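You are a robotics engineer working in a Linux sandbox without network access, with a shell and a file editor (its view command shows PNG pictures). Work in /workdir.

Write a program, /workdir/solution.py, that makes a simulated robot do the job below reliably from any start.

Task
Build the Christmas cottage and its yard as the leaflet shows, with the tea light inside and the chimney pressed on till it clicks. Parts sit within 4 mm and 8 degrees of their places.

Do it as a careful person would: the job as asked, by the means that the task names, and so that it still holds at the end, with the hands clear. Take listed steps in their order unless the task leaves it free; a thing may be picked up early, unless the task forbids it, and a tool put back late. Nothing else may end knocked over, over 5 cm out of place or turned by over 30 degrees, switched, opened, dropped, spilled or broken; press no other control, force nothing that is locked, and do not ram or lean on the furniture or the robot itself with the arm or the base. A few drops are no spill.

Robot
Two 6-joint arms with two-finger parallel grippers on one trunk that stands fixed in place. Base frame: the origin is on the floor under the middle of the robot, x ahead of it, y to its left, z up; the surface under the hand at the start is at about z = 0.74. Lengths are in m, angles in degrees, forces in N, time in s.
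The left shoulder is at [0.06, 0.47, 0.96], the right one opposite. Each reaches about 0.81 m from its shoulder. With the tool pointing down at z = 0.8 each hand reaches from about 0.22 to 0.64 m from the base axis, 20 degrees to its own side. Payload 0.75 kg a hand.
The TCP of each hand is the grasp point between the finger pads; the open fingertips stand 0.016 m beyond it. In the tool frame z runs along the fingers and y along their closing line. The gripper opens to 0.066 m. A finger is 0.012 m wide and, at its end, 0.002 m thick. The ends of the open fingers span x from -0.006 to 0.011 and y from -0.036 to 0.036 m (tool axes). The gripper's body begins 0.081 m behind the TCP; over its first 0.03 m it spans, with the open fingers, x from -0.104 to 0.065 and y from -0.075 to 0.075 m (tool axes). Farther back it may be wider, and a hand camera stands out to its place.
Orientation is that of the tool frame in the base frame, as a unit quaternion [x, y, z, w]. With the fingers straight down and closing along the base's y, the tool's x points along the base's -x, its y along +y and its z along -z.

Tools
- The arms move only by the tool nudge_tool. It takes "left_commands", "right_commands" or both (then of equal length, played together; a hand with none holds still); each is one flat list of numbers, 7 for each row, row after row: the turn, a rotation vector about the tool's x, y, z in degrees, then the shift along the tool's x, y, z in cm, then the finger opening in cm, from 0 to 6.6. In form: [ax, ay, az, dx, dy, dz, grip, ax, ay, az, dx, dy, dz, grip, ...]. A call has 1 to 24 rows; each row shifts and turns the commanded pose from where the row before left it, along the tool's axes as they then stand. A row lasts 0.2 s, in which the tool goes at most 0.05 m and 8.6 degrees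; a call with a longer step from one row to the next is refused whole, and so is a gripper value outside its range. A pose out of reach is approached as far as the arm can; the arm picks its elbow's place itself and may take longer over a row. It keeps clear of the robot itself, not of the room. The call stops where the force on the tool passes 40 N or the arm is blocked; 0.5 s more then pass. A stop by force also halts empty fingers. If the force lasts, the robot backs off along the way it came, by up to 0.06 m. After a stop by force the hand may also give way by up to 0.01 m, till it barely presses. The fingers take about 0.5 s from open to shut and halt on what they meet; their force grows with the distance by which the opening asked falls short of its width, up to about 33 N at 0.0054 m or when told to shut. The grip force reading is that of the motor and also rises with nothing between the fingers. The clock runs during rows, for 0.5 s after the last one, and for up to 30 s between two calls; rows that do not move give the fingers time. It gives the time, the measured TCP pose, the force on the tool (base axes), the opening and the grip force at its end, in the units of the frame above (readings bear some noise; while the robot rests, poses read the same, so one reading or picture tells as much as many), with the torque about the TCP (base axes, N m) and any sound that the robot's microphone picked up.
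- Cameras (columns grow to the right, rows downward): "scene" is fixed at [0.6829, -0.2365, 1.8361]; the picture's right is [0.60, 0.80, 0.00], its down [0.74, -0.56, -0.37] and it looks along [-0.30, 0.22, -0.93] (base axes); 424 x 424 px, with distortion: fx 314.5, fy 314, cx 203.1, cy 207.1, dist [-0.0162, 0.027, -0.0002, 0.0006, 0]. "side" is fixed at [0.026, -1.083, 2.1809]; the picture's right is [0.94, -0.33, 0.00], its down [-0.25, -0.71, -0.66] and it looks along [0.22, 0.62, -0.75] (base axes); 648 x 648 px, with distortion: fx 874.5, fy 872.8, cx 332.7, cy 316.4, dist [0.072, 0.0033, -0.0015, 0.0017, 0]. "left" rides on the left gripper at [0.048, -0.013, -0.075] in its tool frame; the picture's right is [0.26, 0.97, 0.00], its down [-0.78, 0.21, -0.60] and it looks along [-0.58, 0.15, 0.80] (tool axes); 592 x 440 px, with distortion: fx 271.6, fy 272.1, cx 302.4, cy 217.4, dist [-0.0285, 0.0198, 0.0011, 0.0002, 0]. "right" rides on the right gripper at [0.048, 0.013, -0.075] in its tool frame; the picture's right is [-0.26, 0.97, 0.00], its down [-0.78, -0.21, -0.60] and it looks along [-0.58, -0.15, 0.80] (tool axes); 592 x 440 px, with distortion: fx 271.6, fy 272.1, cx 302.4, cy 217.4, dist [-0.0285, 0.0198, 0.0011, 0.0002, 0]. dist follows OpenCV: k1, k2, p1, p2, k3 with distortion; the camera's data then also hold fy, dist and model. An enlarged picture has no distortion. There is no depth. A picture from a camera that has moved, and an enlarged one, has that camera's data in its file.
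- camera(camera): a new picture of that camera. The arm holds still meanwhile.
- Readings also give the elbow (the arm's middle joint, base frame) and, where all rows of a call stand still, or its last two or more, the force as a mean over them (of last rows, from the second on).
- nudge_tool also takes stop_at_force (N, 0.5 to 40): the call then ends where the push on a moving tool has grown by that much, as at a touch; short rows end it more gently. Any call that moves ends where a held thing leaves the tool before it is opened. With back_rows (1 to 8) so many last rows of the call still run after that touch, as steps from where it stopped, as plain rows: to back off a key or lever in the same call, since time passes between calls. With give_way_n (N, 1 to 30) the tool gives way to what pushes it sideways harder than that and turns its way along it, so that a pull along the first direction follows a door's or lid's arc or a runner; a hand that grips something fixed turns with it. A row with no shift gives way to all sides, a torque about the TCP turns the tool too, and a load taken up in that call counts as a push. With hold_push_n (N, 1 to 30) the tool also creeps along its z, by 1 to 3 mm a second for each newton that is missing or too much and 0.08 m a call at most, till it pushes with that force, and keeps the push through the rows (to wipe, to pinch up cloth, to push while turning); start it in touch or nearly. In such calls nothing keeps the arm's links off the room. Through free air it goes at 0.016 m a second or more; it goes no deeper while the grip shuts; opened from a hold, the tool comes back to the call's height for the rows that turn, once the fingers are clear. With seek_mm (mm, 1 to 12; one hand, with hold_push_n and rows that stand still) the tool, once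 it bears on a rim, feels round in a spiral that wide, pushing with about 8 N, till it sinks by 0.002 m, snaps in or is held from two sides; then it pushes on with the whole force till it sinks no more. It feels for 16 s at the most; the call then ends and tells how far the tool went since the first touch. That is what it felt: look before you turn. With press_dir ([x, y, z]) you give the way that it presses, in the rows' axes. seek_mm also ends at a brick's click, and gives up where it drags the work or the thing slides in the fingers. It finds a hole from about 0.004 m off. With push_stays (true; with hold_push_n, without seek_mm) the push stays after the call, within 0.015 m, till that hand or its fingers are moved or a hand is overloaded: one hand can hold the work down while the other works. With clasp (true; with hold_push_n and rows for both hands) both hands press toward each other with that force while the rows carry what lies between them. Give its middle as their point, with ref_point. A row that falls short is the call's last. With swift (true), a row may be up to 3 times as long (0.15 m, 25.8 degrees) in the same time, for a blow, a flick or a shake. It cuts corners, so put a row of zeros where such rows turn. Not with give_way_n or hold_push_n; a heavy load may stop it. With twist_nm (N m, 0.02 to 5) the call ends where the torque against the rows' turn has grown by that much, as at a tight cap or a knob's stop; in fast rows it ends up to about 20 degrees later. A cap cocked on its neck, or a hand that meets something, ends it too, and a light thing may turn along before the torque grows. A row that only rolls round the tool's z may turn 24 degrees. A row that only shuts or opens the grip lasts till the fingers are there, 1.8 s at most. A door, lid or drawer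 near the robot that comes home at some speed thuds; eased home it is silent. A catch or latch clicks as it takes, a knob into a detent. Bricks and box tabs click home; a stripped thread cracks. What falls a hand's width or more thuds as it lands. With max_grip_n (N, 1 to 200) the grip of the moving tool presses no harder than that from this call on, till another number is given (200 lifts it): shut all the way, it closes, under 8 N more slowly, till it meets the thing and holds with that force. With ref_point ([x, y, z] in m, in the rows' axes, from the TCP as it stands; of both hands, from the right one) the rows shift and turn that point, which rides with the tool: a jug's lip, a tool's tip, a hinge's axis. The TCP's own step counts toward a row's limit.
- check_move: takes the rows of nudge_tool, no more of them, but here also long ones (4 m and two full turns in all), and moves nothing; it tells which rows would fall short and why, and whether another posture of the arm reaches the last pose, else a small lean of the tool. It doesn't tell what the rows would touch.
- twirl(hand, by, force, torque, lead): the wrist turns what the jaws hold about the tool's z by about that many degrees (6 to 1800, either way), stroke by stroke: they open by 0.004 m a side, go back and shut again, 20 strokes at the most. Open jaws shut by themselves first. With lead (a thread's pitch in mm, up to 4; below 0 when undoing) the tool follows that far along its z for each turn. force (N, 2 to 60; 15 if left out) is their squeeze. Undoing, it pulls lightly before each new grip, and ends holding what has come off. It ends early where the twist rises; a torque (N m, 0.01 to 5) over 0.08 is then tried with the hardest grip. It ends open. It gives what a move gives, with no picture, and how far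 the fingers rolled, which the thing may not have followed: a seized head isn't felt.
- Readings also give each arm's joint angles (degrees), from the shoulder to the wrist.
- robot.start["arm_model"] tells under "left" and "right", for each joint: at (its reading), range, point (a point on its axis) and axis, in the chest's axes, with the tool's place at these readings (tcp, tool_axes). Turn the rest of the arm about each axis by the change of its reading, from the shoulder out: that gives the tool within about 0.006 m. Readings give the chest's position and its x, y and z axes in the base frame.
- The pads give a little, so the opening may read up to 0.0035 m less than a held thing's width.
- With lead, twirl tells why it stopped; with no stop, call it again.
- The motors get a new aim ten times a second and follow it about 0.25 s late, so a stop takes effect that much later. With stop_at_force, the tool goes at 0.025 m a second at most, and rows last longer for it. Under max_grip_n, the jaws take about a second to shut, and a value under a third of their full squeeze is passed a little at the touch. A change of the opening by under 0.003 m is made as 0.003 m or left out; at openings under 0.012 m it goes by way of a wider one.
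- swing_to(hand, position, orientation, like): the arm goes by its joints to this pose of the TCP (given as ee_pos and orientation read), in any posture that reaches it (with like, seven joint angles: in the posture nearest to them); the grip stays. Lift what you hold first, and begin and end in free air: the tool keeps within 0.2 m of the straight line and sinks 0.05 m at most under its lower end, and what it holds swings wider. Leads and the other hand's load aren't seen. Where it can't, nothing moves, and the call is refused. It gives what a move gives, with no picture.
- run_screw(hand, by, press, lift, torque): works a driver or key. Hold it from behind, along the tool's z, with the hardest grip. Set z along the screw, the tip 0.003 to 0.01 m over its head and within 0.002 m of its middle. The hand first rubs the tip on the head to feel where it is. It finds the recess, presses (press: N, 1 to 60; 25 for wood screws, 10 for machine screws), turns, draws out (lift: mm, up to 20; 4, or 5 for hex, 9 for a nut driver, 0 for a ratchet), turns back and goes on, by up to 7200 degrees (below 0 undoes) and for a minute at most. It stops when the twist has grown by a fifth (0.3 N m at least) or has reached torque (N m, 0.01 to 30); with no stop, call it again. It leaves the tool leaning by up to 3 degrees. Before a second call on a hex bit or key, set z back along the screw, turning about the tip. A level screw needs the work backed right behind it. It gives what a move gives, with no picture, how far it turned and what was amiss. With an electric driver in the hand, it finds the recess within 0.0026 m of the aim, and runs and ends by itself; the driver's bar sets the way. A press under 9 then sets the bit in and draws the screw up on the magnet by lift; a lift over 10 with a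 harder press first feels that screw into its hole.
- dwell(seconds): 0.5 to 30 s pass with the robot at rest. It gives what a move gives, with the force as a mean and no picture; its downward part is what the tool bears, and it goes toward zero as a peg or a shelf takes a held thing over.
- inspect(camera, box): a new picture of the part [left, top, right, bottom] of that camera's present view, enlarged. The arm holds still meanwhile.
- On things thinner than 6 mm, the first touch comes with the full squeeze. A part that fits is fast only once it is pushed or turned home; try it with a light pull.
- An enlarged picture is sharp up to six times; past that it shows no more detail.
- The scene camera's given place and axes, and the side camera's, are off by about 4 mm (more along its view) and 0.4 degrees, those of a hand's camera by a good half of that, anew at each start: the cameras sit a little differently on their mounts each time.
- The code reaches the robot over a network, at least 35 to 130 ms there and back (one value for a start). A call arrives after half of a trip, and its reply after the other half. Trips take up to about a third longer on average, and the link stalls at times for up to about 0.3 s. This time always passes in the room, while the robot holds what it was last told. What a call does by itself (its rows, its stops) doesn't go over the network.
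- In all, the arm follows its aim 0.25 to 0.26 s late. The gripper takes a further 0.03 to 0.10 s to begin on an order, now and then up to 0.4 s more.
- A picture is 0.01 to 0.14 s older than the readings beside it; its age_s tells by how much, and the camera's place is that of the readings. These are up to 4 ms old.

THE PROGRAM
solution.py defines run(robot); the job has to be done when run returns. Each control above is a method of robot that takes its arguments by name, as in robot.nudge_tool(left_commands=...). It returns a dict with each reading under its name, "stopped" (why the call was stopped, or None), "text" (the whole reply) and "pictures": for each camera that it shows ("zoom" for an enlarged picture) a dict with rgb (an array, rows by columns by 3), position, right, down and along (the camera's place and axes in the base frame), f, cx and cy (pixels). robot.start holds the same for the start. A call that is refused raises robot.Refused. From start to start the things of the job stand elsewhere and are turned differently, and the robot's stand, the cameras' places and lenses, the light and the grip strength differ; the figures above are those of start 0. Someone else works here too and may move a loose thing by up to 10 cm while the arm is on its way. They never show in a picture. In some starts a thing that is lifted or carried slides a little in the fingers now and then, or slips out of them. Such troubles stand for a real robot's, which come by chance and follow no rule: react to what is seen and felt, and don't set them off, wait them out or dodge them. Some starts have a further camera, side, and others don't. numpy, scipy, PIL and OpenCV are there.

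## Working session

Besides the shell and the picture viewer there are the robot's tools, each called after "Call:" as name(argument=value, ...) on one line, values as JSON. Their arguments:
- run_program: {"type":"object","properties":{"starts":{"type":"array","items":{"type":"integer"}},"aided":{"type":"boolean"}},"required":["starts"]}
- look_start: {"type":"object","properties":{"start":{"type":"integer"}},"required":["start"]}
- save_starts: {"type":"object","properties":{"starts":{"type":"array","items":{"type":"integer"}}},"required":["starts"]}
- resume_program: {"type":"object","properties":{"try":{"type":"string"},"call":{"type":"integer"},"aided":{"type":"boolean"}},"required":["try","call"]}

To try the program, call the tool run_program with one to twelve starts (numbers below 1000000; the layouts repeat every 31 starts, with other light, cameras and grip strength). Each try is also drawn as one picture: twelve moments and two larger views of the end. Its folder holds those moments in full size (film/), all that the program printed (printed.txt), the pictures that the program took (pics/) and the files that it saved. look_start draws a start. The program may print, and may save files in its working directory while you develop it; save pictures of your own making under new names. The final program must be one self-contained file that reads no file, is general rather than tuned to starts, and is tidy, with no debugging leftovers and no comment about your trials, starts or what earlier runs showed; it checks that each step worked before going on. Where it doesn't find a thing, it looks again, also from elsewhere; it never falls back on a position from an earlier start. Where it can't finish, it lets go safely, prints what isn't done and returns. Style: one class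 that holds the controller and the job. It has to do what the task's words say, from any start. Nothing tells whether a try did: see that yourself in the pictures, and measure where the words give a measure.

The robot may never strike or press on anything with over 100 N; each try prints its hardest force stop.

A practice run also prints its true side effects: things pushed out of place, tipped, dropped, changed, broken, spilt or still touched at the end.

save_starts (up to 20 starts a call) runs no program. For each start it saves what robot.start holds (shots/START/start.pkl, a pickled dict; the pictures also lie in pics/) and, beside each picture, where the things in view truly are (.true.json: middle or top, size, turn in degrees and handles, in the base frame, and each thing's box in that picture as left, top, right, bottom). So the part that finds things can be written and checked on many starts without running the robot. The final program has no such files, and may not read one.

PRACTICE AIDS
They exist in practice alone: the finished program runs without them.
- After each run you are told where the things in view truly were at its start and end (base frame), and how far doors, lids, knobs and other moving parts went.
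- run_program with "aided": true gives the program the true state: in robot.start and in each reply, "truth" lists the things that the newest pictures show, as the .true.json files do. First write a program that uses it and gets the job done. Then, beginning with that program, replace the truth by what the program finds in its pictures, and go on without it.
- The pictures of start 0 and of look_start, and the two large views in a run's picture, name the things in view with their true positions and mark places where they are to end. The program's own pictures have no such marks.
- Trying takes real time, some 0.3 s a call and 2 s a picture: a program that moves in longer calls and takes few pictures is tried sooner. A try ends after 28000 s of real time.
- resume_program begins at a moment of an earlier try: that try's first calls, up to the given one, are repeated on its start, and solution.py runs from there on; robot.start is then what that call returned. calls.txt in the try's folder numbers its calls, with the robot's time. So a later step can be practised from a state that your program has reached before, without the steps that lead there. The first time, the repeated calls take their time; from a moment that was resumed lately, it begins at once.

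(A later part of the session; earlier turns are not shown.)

```bash
cd /workdir && wc -l src/*.py && dev/sm 32 | cut -c1-220 | head -120
```

```text
# NOTES (keep up to date)
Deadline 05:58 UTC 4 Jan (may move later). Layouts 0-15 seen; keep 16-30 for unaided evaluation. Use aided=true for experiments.
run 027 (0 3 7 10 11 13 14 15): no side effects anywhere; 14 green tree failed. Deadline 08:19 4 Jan
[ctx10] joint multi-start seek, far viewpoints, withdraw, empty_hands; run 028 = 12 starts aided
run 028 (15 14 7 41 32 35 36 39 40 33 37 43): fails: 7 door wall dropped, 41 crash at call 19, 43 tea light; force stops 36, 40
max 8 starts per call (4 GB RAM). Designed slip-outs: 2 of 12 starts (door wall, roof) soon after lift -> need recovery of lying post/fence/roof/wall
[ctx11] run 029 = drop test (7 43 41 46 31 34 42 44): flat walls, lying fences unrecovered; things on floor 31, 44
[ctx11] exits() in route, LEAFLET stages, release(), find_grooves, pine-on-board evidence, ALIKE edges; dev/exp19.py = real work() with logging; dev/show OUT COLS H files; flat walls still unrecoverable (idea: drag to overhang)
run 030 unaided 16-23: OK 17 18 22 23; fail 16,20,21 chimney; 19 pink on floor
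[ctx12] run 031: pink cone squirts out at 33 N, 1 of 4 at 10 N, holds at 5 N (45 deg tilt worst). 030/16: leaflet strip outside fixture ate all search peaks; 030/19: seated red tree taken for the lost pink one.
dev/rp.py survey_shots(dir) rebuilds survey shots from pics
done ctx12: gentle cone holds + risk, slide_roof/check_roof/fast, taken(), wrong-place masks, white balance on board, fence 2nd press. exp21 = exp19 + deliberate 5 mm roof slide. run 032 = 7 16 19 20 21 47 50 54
   143 src/a_geom.py
   248 src/b_shapes.py
   334 src/c_vision.py
   445 src/d_control.py
   289 src/e_plan.py
   276 src/f_find.py
   283 src/g_handle.py
   264 src/h_job.py
  2282 total
7: pre:0 @0[<stopped in row 19 (left hand): the held >] post1:1 post2:2 post3:1 post4:2 tealight:1 gable1:1 gable2:1 windowwall:1 doorwall:1 roof:1 chimney:1H @484[<heard: snap>] roof:0 greentree:2H pinktree:2 redtree:1 
16: pre:0 post1:4 post2:3 post3:1 post4:2 tealight:1 gable1:1 gable2:1 windowwall:1 doorwall:1 roof:1 chimney:1 @517[<heard: snap>] roof:0 greentree:1H pinktree:1H redtree:1 snowman:1 lamp:1 fence1:1 fence2:1 review:0
19: pre:0 @0[<stopped in row 14 (right hand): the held>] post1:2 post2:1 post3:1 post4:1 tealight:1 gable1:2 gable2:3 windowwall:1 doorwall:1 roof:1 chimney:1H @503[<heard: snap>] roof:0 greentree:1H pinktree:2 redtree:2
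20: pre:0 post1:1 post2:3 post3:1 post4:1 tealight:1 gable1:2 gable2:2 windowwall:1 doorwall:1 roof:3 chimney:1 @567[<heard: snap>] roof:0 greentree:1H pinktree:2 redtree:1 snowman:1 lamp:1 fence1:1 fence2:1 review:0
21: pre:0 post1:3 post2:1 post3:1 post4:1 tealight:1 gable1:1 gable2:1 windowwall:1 doorwall:1 roof:1 chimney:1 @511[<heard: snap>] roof:0 greentree:1H pinktree:3 redtree:1HH @718[X sits badly in fingers] snowman:1 lamp:
47: pre:0 post1:1 post2:60 @110[X doesn't go in*5] post3:1H @639[ASIDE post 2] post4:2 post2:2H tealight:1 gable1:1 gable2:1 windowwall:1 doorwall:1 roof:2 chimney:1 @1066[<heard: snap>] greentree:1H pinktree:1H redtree:
50: pre:0 @0[<stopped in row 14 (right hand): the held>] post1:1 post2:1 post3:1 post4:1 tealight:1 gable1:1 gable2:2 windowwall:1 doorwall:2 roof:1 chimney:1H @699[<heard: snap>] roof:0 greentree:1H pinktree:1H redtree:
54: pre:0 @0[<stopped in row 17 (right hand): the held>; base ?] post1:2 post2:1 post3:1 post4:2 tealight:1 gable1:1 gable2:1 windowwall:1 doorwall:1 roof:1 chimney:1 @521[<heard: snap>] roof:0 greentree:1H pinktree:2 re
```

```bash
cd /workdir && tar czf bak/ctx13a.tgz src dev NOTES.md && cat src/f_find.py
```

```text
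    # ------------------------------------------------------------ finding the kit

    def family(self, item):
        """The item and all that stands on it."""
        return [item] + [member for other in self.things.values() if other.parent is item for member in self.family(other)]

    def supports(self):
        """The table and the boards."""
        return self.fixed[:1] + [self.things[name] for name in BOARDS]

    def relocate(self, item, frame, spread, parent=None):
        """Notes that the item, with all that stands on it, is somewhere else."""
        members, change = self.family(item), frame @ inverse(item.pose)
        self.put(item, frame, spread, parent)
        for member in members[1:]:
            self.put(member, change @ member.pose, SEATED, member.parent)

    def measure_table(self, shot):
        """Finds the table's edges, and so the wall to its left and the laden side table to its right."""
        proof = evidence(shot.views[0], [thing("backdrop", flat(550, 0, 520))])
        row, column, plain = cells(proof, TABLE_GRID)
        cost = proof.cost[row, column]
        green = plain & (cost[..., MATERIAL["table"]] < np.minimum(cost[..., MATERIAL["hand"]], 1.4))
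        green = ndimage.binary_opening(green, iterations=3)
        (right, top), (left, _) = np.percentile(TABLE_GRID[green][:, 1:] / MM, [0.5, 99.5], axis=0)
        near = np.percentile(TABLE_GRID[0, green.argmax(1)[green.any(1)], 0], 20) / MM
        self.fixed = [fixture(box("table", (near, 1200), (right, left), (top - 30, top))),
                      fixture(box("snow", (0, 1200), (left + 18, left + 100), (top - 30, top + 600), False)), BENCH,
                      fixture(box("hand", (near - 100, 1200), (right - 600, right - 20), (top - 30, top), False)),
                      fixture(box("hand", (near - 100, 1200), (right - 600, right - 130), (top, top + 120), False))]

    def measure_leaflet(self, shots):
        """Rules out the space in which the leaflet stands: the largest patch of the table that is hidden in all shots."""
        seen, bare = np.zeros((2,) + TABLE_GRID.shape[:2], bool)
        for shot in shots:
            proof = evidence(self.aimed(shot).views[0], self.others())
            row, column, plain = cells(proof, TABLE_GRID)
            seen |= plain
            bare |= plain & (proof.cost[row, column, MATERIAL["table"]] < 1.2)
        inside = (outside(self.fixed[0].shape.solids[0], TABLE_GRID - 0.02 * Z + 0.05 * Y) < 0) & (TABLE_GRID[..., 1] > -0.2)
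        hidden = seen & inside & ~ndimage.binary_opening(bare, iterations=2) & (TABLE_GRID[..., 0] < 0.9)
        labels, count = ndimage.label(ndimage.binary_opening(hidden, np.ones((9, 9))))
        if count:
            patch = TABLE_GRID[labels == 1 + np.bincount(labels.ravel())[1:].argmax()] / MM
            foot = patch[patch[:, 0] < patch[:, 0].min() + 120]
            foot = foot[ConvexHull(foot[:, :2]).vertices]
            self.fixed.append(fixture(solid("hand", [point + [x, y, z] for point in foot for y in (-55, 55)
                                                     for x, z in ((-8, 0), (80, 320), (300, 320), (300, 0))], False)))

    def options(self, item, shots, near=None, wrong=()):
        """Where the shots' colours suggest that a thing is: near a point, or anywhere on the table but at the wrong places."""
        members, table = self.family(item), self.fixed[0].shape.solids[0]
        others = self.others(*members) + [fixture(box("hand", *(place[:, None] / MM + [-22, 22]), False)) for place in wrong]
        proofs = [evidence(view, others) for shot in shots for view in self.aimed(shot).views[1:] or shot.views]
        region = np.c_[table.low[:2], np.minimum(table.high[:2], [0.62 if item.kind in BOARDS else 0.82, 1])]
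        if near is not None:
            region = np.clip(near[:2], region[:, 0], region[:, 1])[:, None] + [-0.05, 0.05]
        supports, least = (self.fixed[:1], -0.2) if item.kind in BOARDS else (self.supports(), -0.4 if near is None else -1)
        scale, distinct = np.array([1, 1, 2, 0.04, 0.04, 0.04]), []
        for option in likely_poses(proofs, members, supports, region, stances(item.kind), least):
            borne = outside(table, carry(option.pose, item.shape.middle) * [1, 1, 0] + [0, 0.01, TABLE_TOP - 0.015]) < 0
            if borne and option.share > 0.1 and all(norm(difference(item.kind, option.pose, other.pose) * scale) > 0.015 for other in distinct):
                distinct.append(option)
        return distinct

    def find_board(self, item, shots):
        """Finds the base, the rack or the board; the edges of it and of what stands on it tell which way round it is."""
        options, best = self.options(item, shots), Record(share=0.6, pose=None)
        turned = [option.pose @ flat(0, 0, 0, yaw) for option in options[:2] for yaw in (90, 180, 270)]
        before = item.pose
        for frame in [option.pose for option in options[:4]] + turned + [option.pose for option in options[4:12]]:
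            self.relocate(item, frame, ROUGHLY)
            fits = [self.fit(shot, self.family(item)) for shot in shots]
            share = sum(fit.found.sum() for fit in fits) / (sum(fit.seen.sum() for fit in fits) + 30)
            if share > best.share:
                best = Record(share=share, pose=frame)
            if share > 0.72:
                break
        item.sure = best.pose is not None
        self.relocate(item, best.pose if item.sure else before, ROUGHLY)
        if item.sure:
            self.observe_all(shots, self.family(item))

    def overview(self, *corners):
        """The scene camera's picture, enlarged round these points of the table, or else over each half of it."""
        shot = self.shoot("scene")
        for points in [corners] if corners else [[(x, y * side, 0.76) for x in (0.26, 0.76) for y in (-0.1, 0.6)] for side in (1, -1)]:
            self.enlarge(shot, np.array(points))
        return shot

    def outlook(self, index):
        """Pictures of the whole table from the scene camera and from both hands, which look from elsewhere each time."""
        for arm in self.arms.values():
            x, y, distance, elevation, azimuth = OUTLOOKS[index % len(OUTLOOKS)]
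            side = SIDE[arm.hand]
            tool = eye_pose(arm, np.array([x, y * side, 0.75]), distance, elevation, -azimuth * side)
            if arm.synced:
                self.travel(arm, tool)
            else:
                self.swing(arm, tool)
        return [self.overview(), *map(self.shoot, SIDE)]

    def spot(self, item, shots, wrong=()):
        """Notes where a loose part most likely is, leaving out the places where it was looked for in vain."""
        options = [option for option in self.options(item, shots, None, wrong) if not self.taken(item, option.pose)]
        self.relocate(item, options[0].pose if options else NOWHERE, spread_of(5, 10))
        return bool(options)

    def survey(self):
        """Finds the table, the boards with their stock, and roughly the loose parts."""
        for arm in self.arms.values():
            self.calibrate(arm)
        for name in BOARDS + LOOSE:
            item = self.add(name, name, NOWHERE, SEATED)
            for member, kind, place in STOCK.get(name, ()):
                self.add(member, kind, NOWHERE @ flat(*place), SEATED, item)
        first = self.overview()
        for index in range(len(OUTLOOKS)):
            shots = self.outlook(index)
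            if not self.fixed:
                self.measure_table(shots[0])
            for name in BOARDS:
                if not self.things[name].sure:
                    self.find_board(self.things[name], shots)
            if all(self.things[name].sure for name in BOARDS):
                break
        else:
            raise Trouble("the base, the rack or the board can't be found")
        self.observe_all(shots)
        self.measure_table(self.aimed(shots[0]))
        shots += [first] + self.outlook(index + 1)
        self.observe_all(shots[-3:])
        self.measure_leaflet(shots)
        for name in LOOSE:
            self.spot(self.things[name], shots)

    def pinpoint(self, item):
        """Looks closely from two sides at where a part is thought to be, and finds just how it lies there."""
        target, shots, axis = middle_of(item), [], None
        box_around = target + lattice(*[(step * (item.shape.radius + 0.02), 1) for step in np.eye(3)]) * [1, 1, 0.6]
        for _ in range(2):
            arm = self.watch_from([view for arm in self.arms.values() if not arm.load
                                   for view in self.viewpoints(arm, [item], target, 0.14 + item.shape.radius, axis, elevation=45)])
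            if arm:
                shots.append(self.shoot(arm.hand))
                self.observe_all(shots[-1:])
                axis = np.cross(Z, target - self.enlarge(shots[-1], box_around).views[0].pose[:3, 3])
        shots.append(self.overview(*box_around))
        views, best = [shot.views[-1] for shot in shots], Record(merit=0.9, pose=None)
        options = self.options(item, shots, target)
        for option in options[:5] + [Record(pose=item.pose, share=0.35, score=options[0].score if options else 1)]:
            upright = option.pose[2, 2] > 0.9999
            spread = spread_of((4, 4, 1), (0.7, 0.7, 5)) if upright else spread_of((4, 4, 2), 8)
            fit = align(views, self.others(item), [moved(item, option.pose)], spread, np.zeros(6), (16, 10, 6, 4))
            share = fit.found[0] / (fit.seen[0] + 10)
            merit = share + option.share * option.score / (options or [option])[0].score
            self.note("%.2f/%.2f/%.2f" % (option.share, option.score * 1e3, share))
            if merit > best.merit and share > 0.4 and not self.taken(item, twisted(option.pose, fit.change)):
                best = Record(merit=merit, pose=twisted(option.pose, fit.change))
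        item.sure = best.pose is not None
        if item.sure:
            self.relocate(item, best.pose, spread_of(2, 3))
            if item.kind == "post":
                self.find_grooves(item, views)
        return shots

    def find_grooves(self, item, views):
        """Turns a post's pose till its grooves lie where the views show dark stripes."""
        frames, depths = ways_round(item.pose, 4), np.zeros(4)
        stripes = np.array([[(9, y, z) for z in range(6, 62, 4)] for y in (-5.5, 0, 5.5)]) * MM
        for index, view in product(range(4), views):
            eye, points = view.pose[:3, 3], carry(frames[index], stripes)
            rays = (points - eye).reshape(-1, 3)
            bare = (cast(self.others(item) + view.hands, eye, unit(rays))[0] > norm(rays)).reshape(3, -1).all(0)
            left, middle, right = np.log(colours_at(view.rgb, project(view, points)).sum(2) + 1)
            facing = max(-unit(rays[0]) @ frames[index][:3, 0], 0)
            depths[index] += facing ** 2 * np.clip(np.minimum(left, right) - middle - 0.13, -0.13, 0.13) @ bare
        self.note("grooves %s" % depths)
        item.pose = frames[np.argmax(depths + np.roll(depths, -1))]

    def locate(self, item):
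        """Finds a part unless its pose is known: first where it was, then all over the table."""
        wrong = []
        for index in range(len(OUTLOOKS) + 2):
            if not item.sure and item.pose[2, 3] > 0:
                wrong.append(middle_of(item))
                self.pinpoint(item)
            if item.sure:
                return
            shots = self.outlook(index)
            self.observe_all(shots)
            self.spot(item, shots, wrong[1:])
        raise Trouble(f"the {item.name} can't be found")

    def look(self, arms, focus, close=None):
        """Corrects the estimate by these hands' pictures, enlarged round some points if they are given.

        A thing of the focus that doesn't show well where it is expected is looked for around there. Gives those not found.
        """
        shots = [self.shoot(arm.hand) if close is None else self.enlarge(self.shoot(arm.hand), close) for arm in arms]
        shares = self.observe_all(shots)
        for item in focus:
            if self.seek(shots, item):
                shares.update(self.observe_all(shots, self.family(item)))
        return [item.name for item in focus if shares.get(item.name, 1) < 0.5]

    def seek(self, shots, item):
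        """Tries the ways in which a thing may have slid, and takes one that fits the shots clearly better, if any."""
        members, (pivot, twists) = self.family(item), self.leeway(item)
        others = self.others(*members)

        def fitted(twist):
            change = twisted(pivot, twist) @ inverse(pivot)
            first, *borne = (moved(member, change @ member.pose) for member in members)
            root = 2.5 * lever((first.pose - pivot)[:3, 3]) @ twists
            fit = align([self.aimed(shot).views[0 if item.kind in BOARDS else -1] for shot in shots], others + borne, [first],
                        root @ root.T + spread_of(0.4, 0.2), np.zeros(6), (12, 7, 4, 2.5) if twist.any() else (4, 2.5))
            return Record(pose=twisted(first.pose, fit.change), found=fit.found[0], share=(fit.found[0] + 15) / (fit.seen[0] + 20))

        if fitted(np.zeros(6)).share > (0.86 if item.holder else 0.74):
            return False
        for shot in shots:
            if len(shot.views) == 1 and item.kind not in BOARDS:
                self.enlarge(shot, skin_of(item))
        present = fitted(np.zeros(6))
        fits = [fitted(size * twist) for twist in twists.T for size in (-16, -12, -8, -4, 4, 8, 12, 16)
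                if abs(size) * norm(twist * np.repeat([1, 2 * item.shape.radius], 3)) > 2.5 * MM]
        best = max([present] + [fit for fit in fits if fit.found >= present.found and not self.buried(item, fit.pose)],
                   key=lambda fit: fit.share - norm((fit.pose - item.pose)[:3, 3]) / 0.5)
        self.note("%.2f>%.2f" % (present.share, best.share))
        if best.share < max(present.share + 0.12 / len(shots), 0.55):
            return False
        change = twisted(item.pose, difference(item.kind, item.pose, best.pose)) @ inverse(item.pose)
        for member in members:
            member.pose = change @ member.pose
        if item.holder:
            item.hold = inverse(item.holder.tool) @ item.pose
        self.unsettle(item, 2)
        return True

    def buried(self, item, frame):
        """Whether more of a thing than its pegs would be in the ground, were it there."""
        points = carry(frame, item.shape.skin[item.shape.skin[:, 2] >= 0])
        return np.any(points[:, 2] < ground(self.supports(), points) - 3 * MM)

    def taken(self, item, frame):
        """Whether much of a thing would be inside another one whose pose is known, were it there."""
        points = carry(frame, item.shape.patches[:, :3])
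        return any(np.mean(np.min([outside(body, carry(inverse(other.pose), points)) for body in other.shape.solids], 0) < 2 * MM) > 0.5
                   for other in self.things.values() if other.sure and other is not item and other.kind not in BOARDS)

    def leeway(self, item):
        """A pivot, and as columns the twists about it by which a thing may slide a little, in the fingers or where it stands."""
        if not item.holder:
            lengthwise = 2 if item.kind == "roof" else 0.7
            spread = spread_of((1, 1, 0), (0, 0, 0.4)) if item.kind in BOARDS else spread_of((lengthwise, 0.7, 0.7), 1)
            return pose(None, item.pose[:3, 3]), both(item.pose[:3, :3]) @ np.sqrt(spread)
        closing = item.holder.tool[:3, 1]
        level = unit(np.cross(closing, Z))
        return (pose(None, carry(item.holder.tool, PADS)),
                both(np.c_[level, closing, np.cross(level, closing)]) @ np.sqrt(spread_of((1, 0.2, 1), (0.5, 1.5, 0.5))))

    def unsettle(self, item, size):
        """Allows for a thing's having slid by about that many millimetres."""
        pivot, twists = self.leeway(item)
        axes = item.holder.tool[:3, :3] if item.holder else np.eye(3)
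        root = size * both(axes.T) @ lever((item.pose - pivot)[:3, 3]) @ twists
        self.loosen(item, root @ root.T)

    def doubt(self):
        """Allows for the boards' having been nudged, and for the arms' being less well known than was thought."""
        for name in BOARDS:
            self.unsettle(self.things[name], 3)
        for arm in self.arms.values():
            self.spread[arm.slot, arm.slot] += 0.02 * ARM_SPREAD
```

```bash
cd /workdir && cat src/h_job.py
```

```text
    # ------------------------------------------------------------ the job

    def seated(self, item, parent, spot, slack=0):
        """Whether a part is in its place. The roof, which no hole guides, is judged more strictly."""
        error, slack = difference(item.kind, parent.pose @ spot, item.pose), slack + (2 if item.kind == "roof" else 3) * MM
        return not item.holder and norm(error[:2]) < slack and abs(error[2]) < 3.5 * MM and norm(error[3:]) < 6 * DEG

    def plan_for(self, item, seat):
        return self.plan(item, ways_round(seat, PARTS[item.kind].turns), PARTS[item.kind].entry + 0.02)

    def plan_aside(self, item):
        """A plan that takes a part away from the base, to stand or lie there."""
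        for around in ([0.45, -0.5], [0.45, -0.3], [0.4, 0.4], [0.3, -0.3], [0.3, 0.3]):
            for place in islice(self.free_places(item, np.array(around), 0.04), 1):
                level, goals = skin_of(moved(item, place))[:, 2].min(), ways_round(place, 12) * (item.kind in FLAT_FOOTED)
                for yaw in range(0, 360, 30) if item.kind not in ("tea light", "roof") else ():
                    for frame in ways_round(flat(0, 0, 0, yaw) @ pose(turn(X * (104 if "tree" in item.kind else 92) * DEG)), 4):
                        lying = moved(item, frame)
                        goals.append(shifted(frame, np.r_[(place[:3, 3] - middle_of(lying))[:2], level - skin_of(lying)[:, 2].min()]))
                plan = self.plan(item, goals, 0.04, final=False)
                if plan:
                    return plan
        return None

    def bring(self, item, planner):
        """Gets a part into the hand that can take it to its goal, and gives the last link of the plan, if there is one."""
        for _ in range(8):
            plan = planner()
            if not plan and (item.holder or item.kind not in PANELS or item.pose[2, 2] > 0.98):
                return None
            if not plan:
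                self.scoop(item)
            elif not item.holder:
                self.take(item, plan.start)
            elif plan.meeting:
                self.hand_over(item, plan.meeting)
            elif not plan.stopover:
                return plan.end
            elif plan.board:
                self.fit_in(item, plan.board, plan.end)
            else:
                self.set_down(item, plan.end)
        raise Trouble(f"the {item.name} doesn't get into a useful grip")

    def recover(self):
        """After some trouble: takes the hands up out of the work, and makes sure of the robot's command."""
        for arm in self.arms.values():
            if self.fast(arm.load):
                self.let_go(arm, arm.load.grip.opening, self.things["roof"])
            if gap(self.bulk(arm, arm.tool), self.others(arm.load), 0.015) < 0.015 or not arm.synced:
                path = self.raised(arm, next(self.exits(arm, arm.tool, 0.008)), arm.tool[2, 3] + 0.05)
                self.follow(arm, path[1:] or path, 0.015, free=False)
            if not arm.synced:
                self.swing(arm, tool_at(arm.hand, arm.joints))

    def persist(self, step, *arguments):
        """Tries a step till it says that it is done; a board that has been lost is found again first."""
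        reason = "it doesn't stay done"
        for _ in range(TRIES):
            try:
                for board in map(self.things.get, BOARDS):
                    for index in range(len(OUTLOOKS)):
                        if not board.sure:
                            self.find_board(board, self.outlook(index))
                if step(*arguments):
                    return
            except Trouble as trouble:
                reason = trouble
                self.log("TROUBLE", trouble)
                self.recover()
                self.doubt()
        raise Trouble(reason)

    def build(self, name, parent, spot):
        """Does one step of the leaflet; tells whether the part is now in its place."""
        item, parent = self.things[name], self.things[parent]
        self.empty_hands(item)
        self.locate(parent)
        if self.fast(item):
            self.put(item, parent.pose @ spot, SEATED, parent)
            item.sure = True
        self.locate(item)
        if not self.seated(item, parent, spot):
            if name == "roof" and self.clicked and self.seated(item, parent, spot, 0.013):
                self.slide_roof(item, parent, spot)
            elif link := self.bring(item, lambda: self.plan_for(item, parent.pose @ spot)):
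                self.fit_in(item, parent, link)
            else:
                self.make_room(item, parent.pose @ spot)
        if name == "chimney" and not self.clicked and self.seated(item, parent, spot):
            self.press_home(item, parent)
        item.done = self.seated(item, parent, spot) and (name != "chimney" or self.clicked)
        if item.done:
            self.put(item, item.pose, SEATED, parent)
        return item.done

    def lay_aside(self, item):
        """Puts a part out of the way."""
        self.empty_hands(item)
        self.locate(item)
        self.log("ASIDE", item.name)
        link = self.bring(item, lambda: self.plan_aside(item))
        if not link:
            item.sure = bool(item.holder)
            raise Trouble(f"no grip gets hold of the {item.name}")
        self.set_down(item, link)
        return True

    def empty_hands(self, kept=None):
        """Puts down whatever else a hand still holds."""
        for arm in self.arms.values():
            if arm.load and arm.load is not kept:
                self.lay_aside(arm.load)
        return True

    def make_room(self, item, seat):
        """For a part that can't be taken to its seat: lays aside a neighbour that hinders it, or else the part itself."""
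        for other in map(self.things.get, LOOSE + ("snowman", "lamp")):
            if not (item.holder or other is item or other.done) and gap([other], [item, moved(item, seat)], 0.09) < 0.09:
                frame, other.pose = other.pose, NOWHERE
                hinders, other.pose = self.plan_for(item, seat), frame
                if hinders:
                    return self.lay_aside(other)
        return self.lay_aside(item)

    def hemmed_in(self, shift):
        """The loose parts that the cottage would put out of reach before their turn, were the base slid by that much."""
        base, room, items = self.things["base"], self.fixed, []
        home, base.pose = base.pose, shifted(base.pose, shift)
        seats, built = {"base": base.pose}, []
        for name, parent, spot in STEPS:
            item, seats[name] = self.things[name], seats[parent] @ spot
            if name in LOOSE[1:] and gap([item], built + [base], 0.1) < 0.1:
                self.fixed = room + built
                plan = self.plan_for(item, seats[name])
                if not plan or plan.start.cost > 5:
                    items.append(item)
            built.append(thing(item.kind, seats[name]))
        self.fixed, base.pose = room, home
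        return items

    def in_the_way(self, shift, items):
        """Those of these things that the base would come too near, were it slid by that much."""
        base = self.things["base"]
        swept = [moved(base, shifted(base.pose, share * shift)) for share in (1, 0.75, 0.5, 0.25)]
        return (item for item in items if gap(swept, [item], 0.012) < np.clip(gap([base], [item], 0.012) - 2 * MM, -5 * MM, 0.01))

    def best_shift(self, names):
        """The shift that takes the base past these things, as near as can be to where both hands reach all of it."""
        base, table = self.things["base"], self.fixed[0].shape.solids[0]
        near = table.low[0] - 0.02 + base.pose[0, 3] - skin_of(base)[:, 0].min()
        ideal = np.array([max(near, 0.375), 0.04, base.pose[2, 3]]) - base.pose[:3, 3]
        shifts = sorted(ideal + lattice((0.01 * X, 20), (0.01 * Y, 12)), key=lambda shift: norm((shift - ideal) * [1.5, 1, 1]))
        return next((shift for shift in shifts
                     if shift[0] >= ideal[0] and not any(self.in_the_way(shift, map(self.things.get, names)))), 0 * Z)

    def clear_way(self):
        """Lays aside the loose parts that lean on the base, keep it from being slid, or would be hemmed in by it."""
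        loose = [self.things[name] for name in LOOSE]
        for item in loose[1:]:
            with suppress(Trouble):
                self.locate(item)
        shift, free = self.best_shift(BOARDS[1:] + LOOSE), self.best_shift(BOARDS[1:])
        shift = free if norm(free - shift) > 0.025 else shift * (norm(shift) > 0.025)
        leaning = [item for item in loose[1:] if gap([self.things["base"]], [item], 0.003) < 0.003]
        for item in {item.name: item for item in (*leaning, *self.in_the_way(shift, loose), *self.hemmed_in(shift))}.values():
            if self.plan_aside(item):
                with suppress(Trouble):
                    self.persist(self.lay_aside, item)

    def draw_base(self):
        """Slides the base by its ring toward where both hands reach all of it; tells whether it was there already."""
        self.empty_hands()
        base, shift = self.things["base"], self.best_shift(BOARDS[1:] + LOOSE)
        self.log("drag", base.pose[:3, 3], shift)
        if norm(shift) < 0.025:
            return True
        ring = shifted(base.pose @ flat(0, 35), -0.003 * unit(shift))
        choices = [(self.strain(arm, tool) + self.strain(arm, shifted(tool, shift)) + ((tilt - 15) / 25) ** 2
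                    + 3 * norm(np.cross(tool[:3, 1], unit(shift))) ** 2, arm, tool)
                   for arm in self.arms.values() for spin in range(0, 360, 15) for tilt in (0, 15, 30, 45)
                   for tool in [ring @ grip_pose(Z * 5 * MM * np.sin(tilt * DEG), 0, spin, tilt)]]
        cost, arm, tool = next((choice for choice in sorted(choices, key=lambda choice: choice[0]) if all(
            gap(arm_things(choice[1].hand, shifted(choice[2], share * shift), WIDE), self.others(base, self.fixed[0]), 0.01) >= 0.01
            for share in (0, 0.5, 1))), (np.inf, None, None))
        if cost == np.inf:
            return True
        within, arm.grip = inverse(base.pose) @ tool, WIDE
        self.travel(arm, shifted(tool, 0.05 * Z), room=[tool, shifted(tool, shift)])
        self.confirm([arm], [base])
        self.move(arm, shifted(base.pose @ within, 0.015 * Z), pace=0.015)
        self.move(arm, shifted(base.pose @ within, 0.005 * Z), pace=0.01)
        self.move(arm, shifted(base.pose @ within, -0.001 * Z), pace=0.005, free=False)
        self.set_grip(arm, 0, max_grip_n=FULL_SQUEEZE)
        for item in map(self.things.get, LOOSE):
            item.sure &= gap([base], [item], 0.012) >= 0.012
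        start = arm.tool
        self.log("ring", arm.opening * 1e3)
        if arm.opening > 0.04:
            low = shifted(start, -0.003 * Z)
            self.follow(arm, self.line(arm, low, shifted(low, shift + 0.008 * unit(shift)), 0.01), 0.012, free=False)
            self.relocate(base, shifted(base.pose, (arm.tool - start)[:3, 3] * [1, 1, 0]), ROUGHLY)
        self.set_grip(arm, WIDE)
        self.move(arm, shifted(arm.tool, 0.08 * Z), rest=2)
        self.confirm([arm], [base])
        return False

    def review(self):
        """Looks the whole work over from both sides, and notes which parts don't show in their places."""
        base, shares = self.things["base"], {}
        parts = self.family(base)[1:]
        for arm in self.arms.values():
            if self.watch_from(self.viewpoints(arm, self.family(base), base.pose[:3, 3] + 0.03 * Z, 0.3, elevation=50)):
                for item in parts:
                    self.unsettle(item, 1)
                for name, share in self.observe(self.enlarge(self.shoot(arm.hand), skin_of(base)), self.family(base)).items():
                    shares[name] = max(share, shares.get(name, 0))
        for name, parent, spot in STEPS:
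            item = self.things[name]
            self.log("REVIEW", name, shares.get(name, -1.0), difference(item.kind, self.things[parent].pose @ spot, item.pose) * U)
            item.sure = shares.get(name, 1) > 0.4
            item.done = item.sure and self.seated(item, self.things[parent], spot)
        return True

    def assemble(self):
        self.survey()
        self.log("SURVEYED")
        for _ in range(2):
            self.clear_way()
            with suppress(Trouble):
                self.persist(self.draw_base)
        for _ in range(2):
            for due in accumulate(LEAFLET):
                for step in self.left_of(due):
                    with suppress(Trouble):
                        self.persist(self.build, *step)
                for step in self.left_of(due):
                    self.persist(self.build, *step)
            self.persist(self.review)
            if not self.left_of(STEPS):
                break

    def left_of(self, steps):
        return [step for step in steps if step[0] not in self.things or not self.things[step[0]].done]

    def finish(self):
        """Puts down what the hands still hold, and takes them clear."""
        with suppress(Trouble):
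            self.persist(self.empty_hands)
        for arm in self.arms.values():
            if arm.load:
                with suppress(Trouble):
                    self.release(arm)
        for arm in [*self.arms.values()] * 2:
            self.withdraw(arm)

    def work(self):
        try:
            self.assemble()
        except (Trouble, self.robot.Refused) as trouble:
            print(f"Stopped: {trouble}.")
        self.finish()
        missing = [name for name, _, _ in self.left_of(STEPS)]
        print(f"Not in place: {', '.join(missing)}." if missing else "The cottage and its yard are built.")
```

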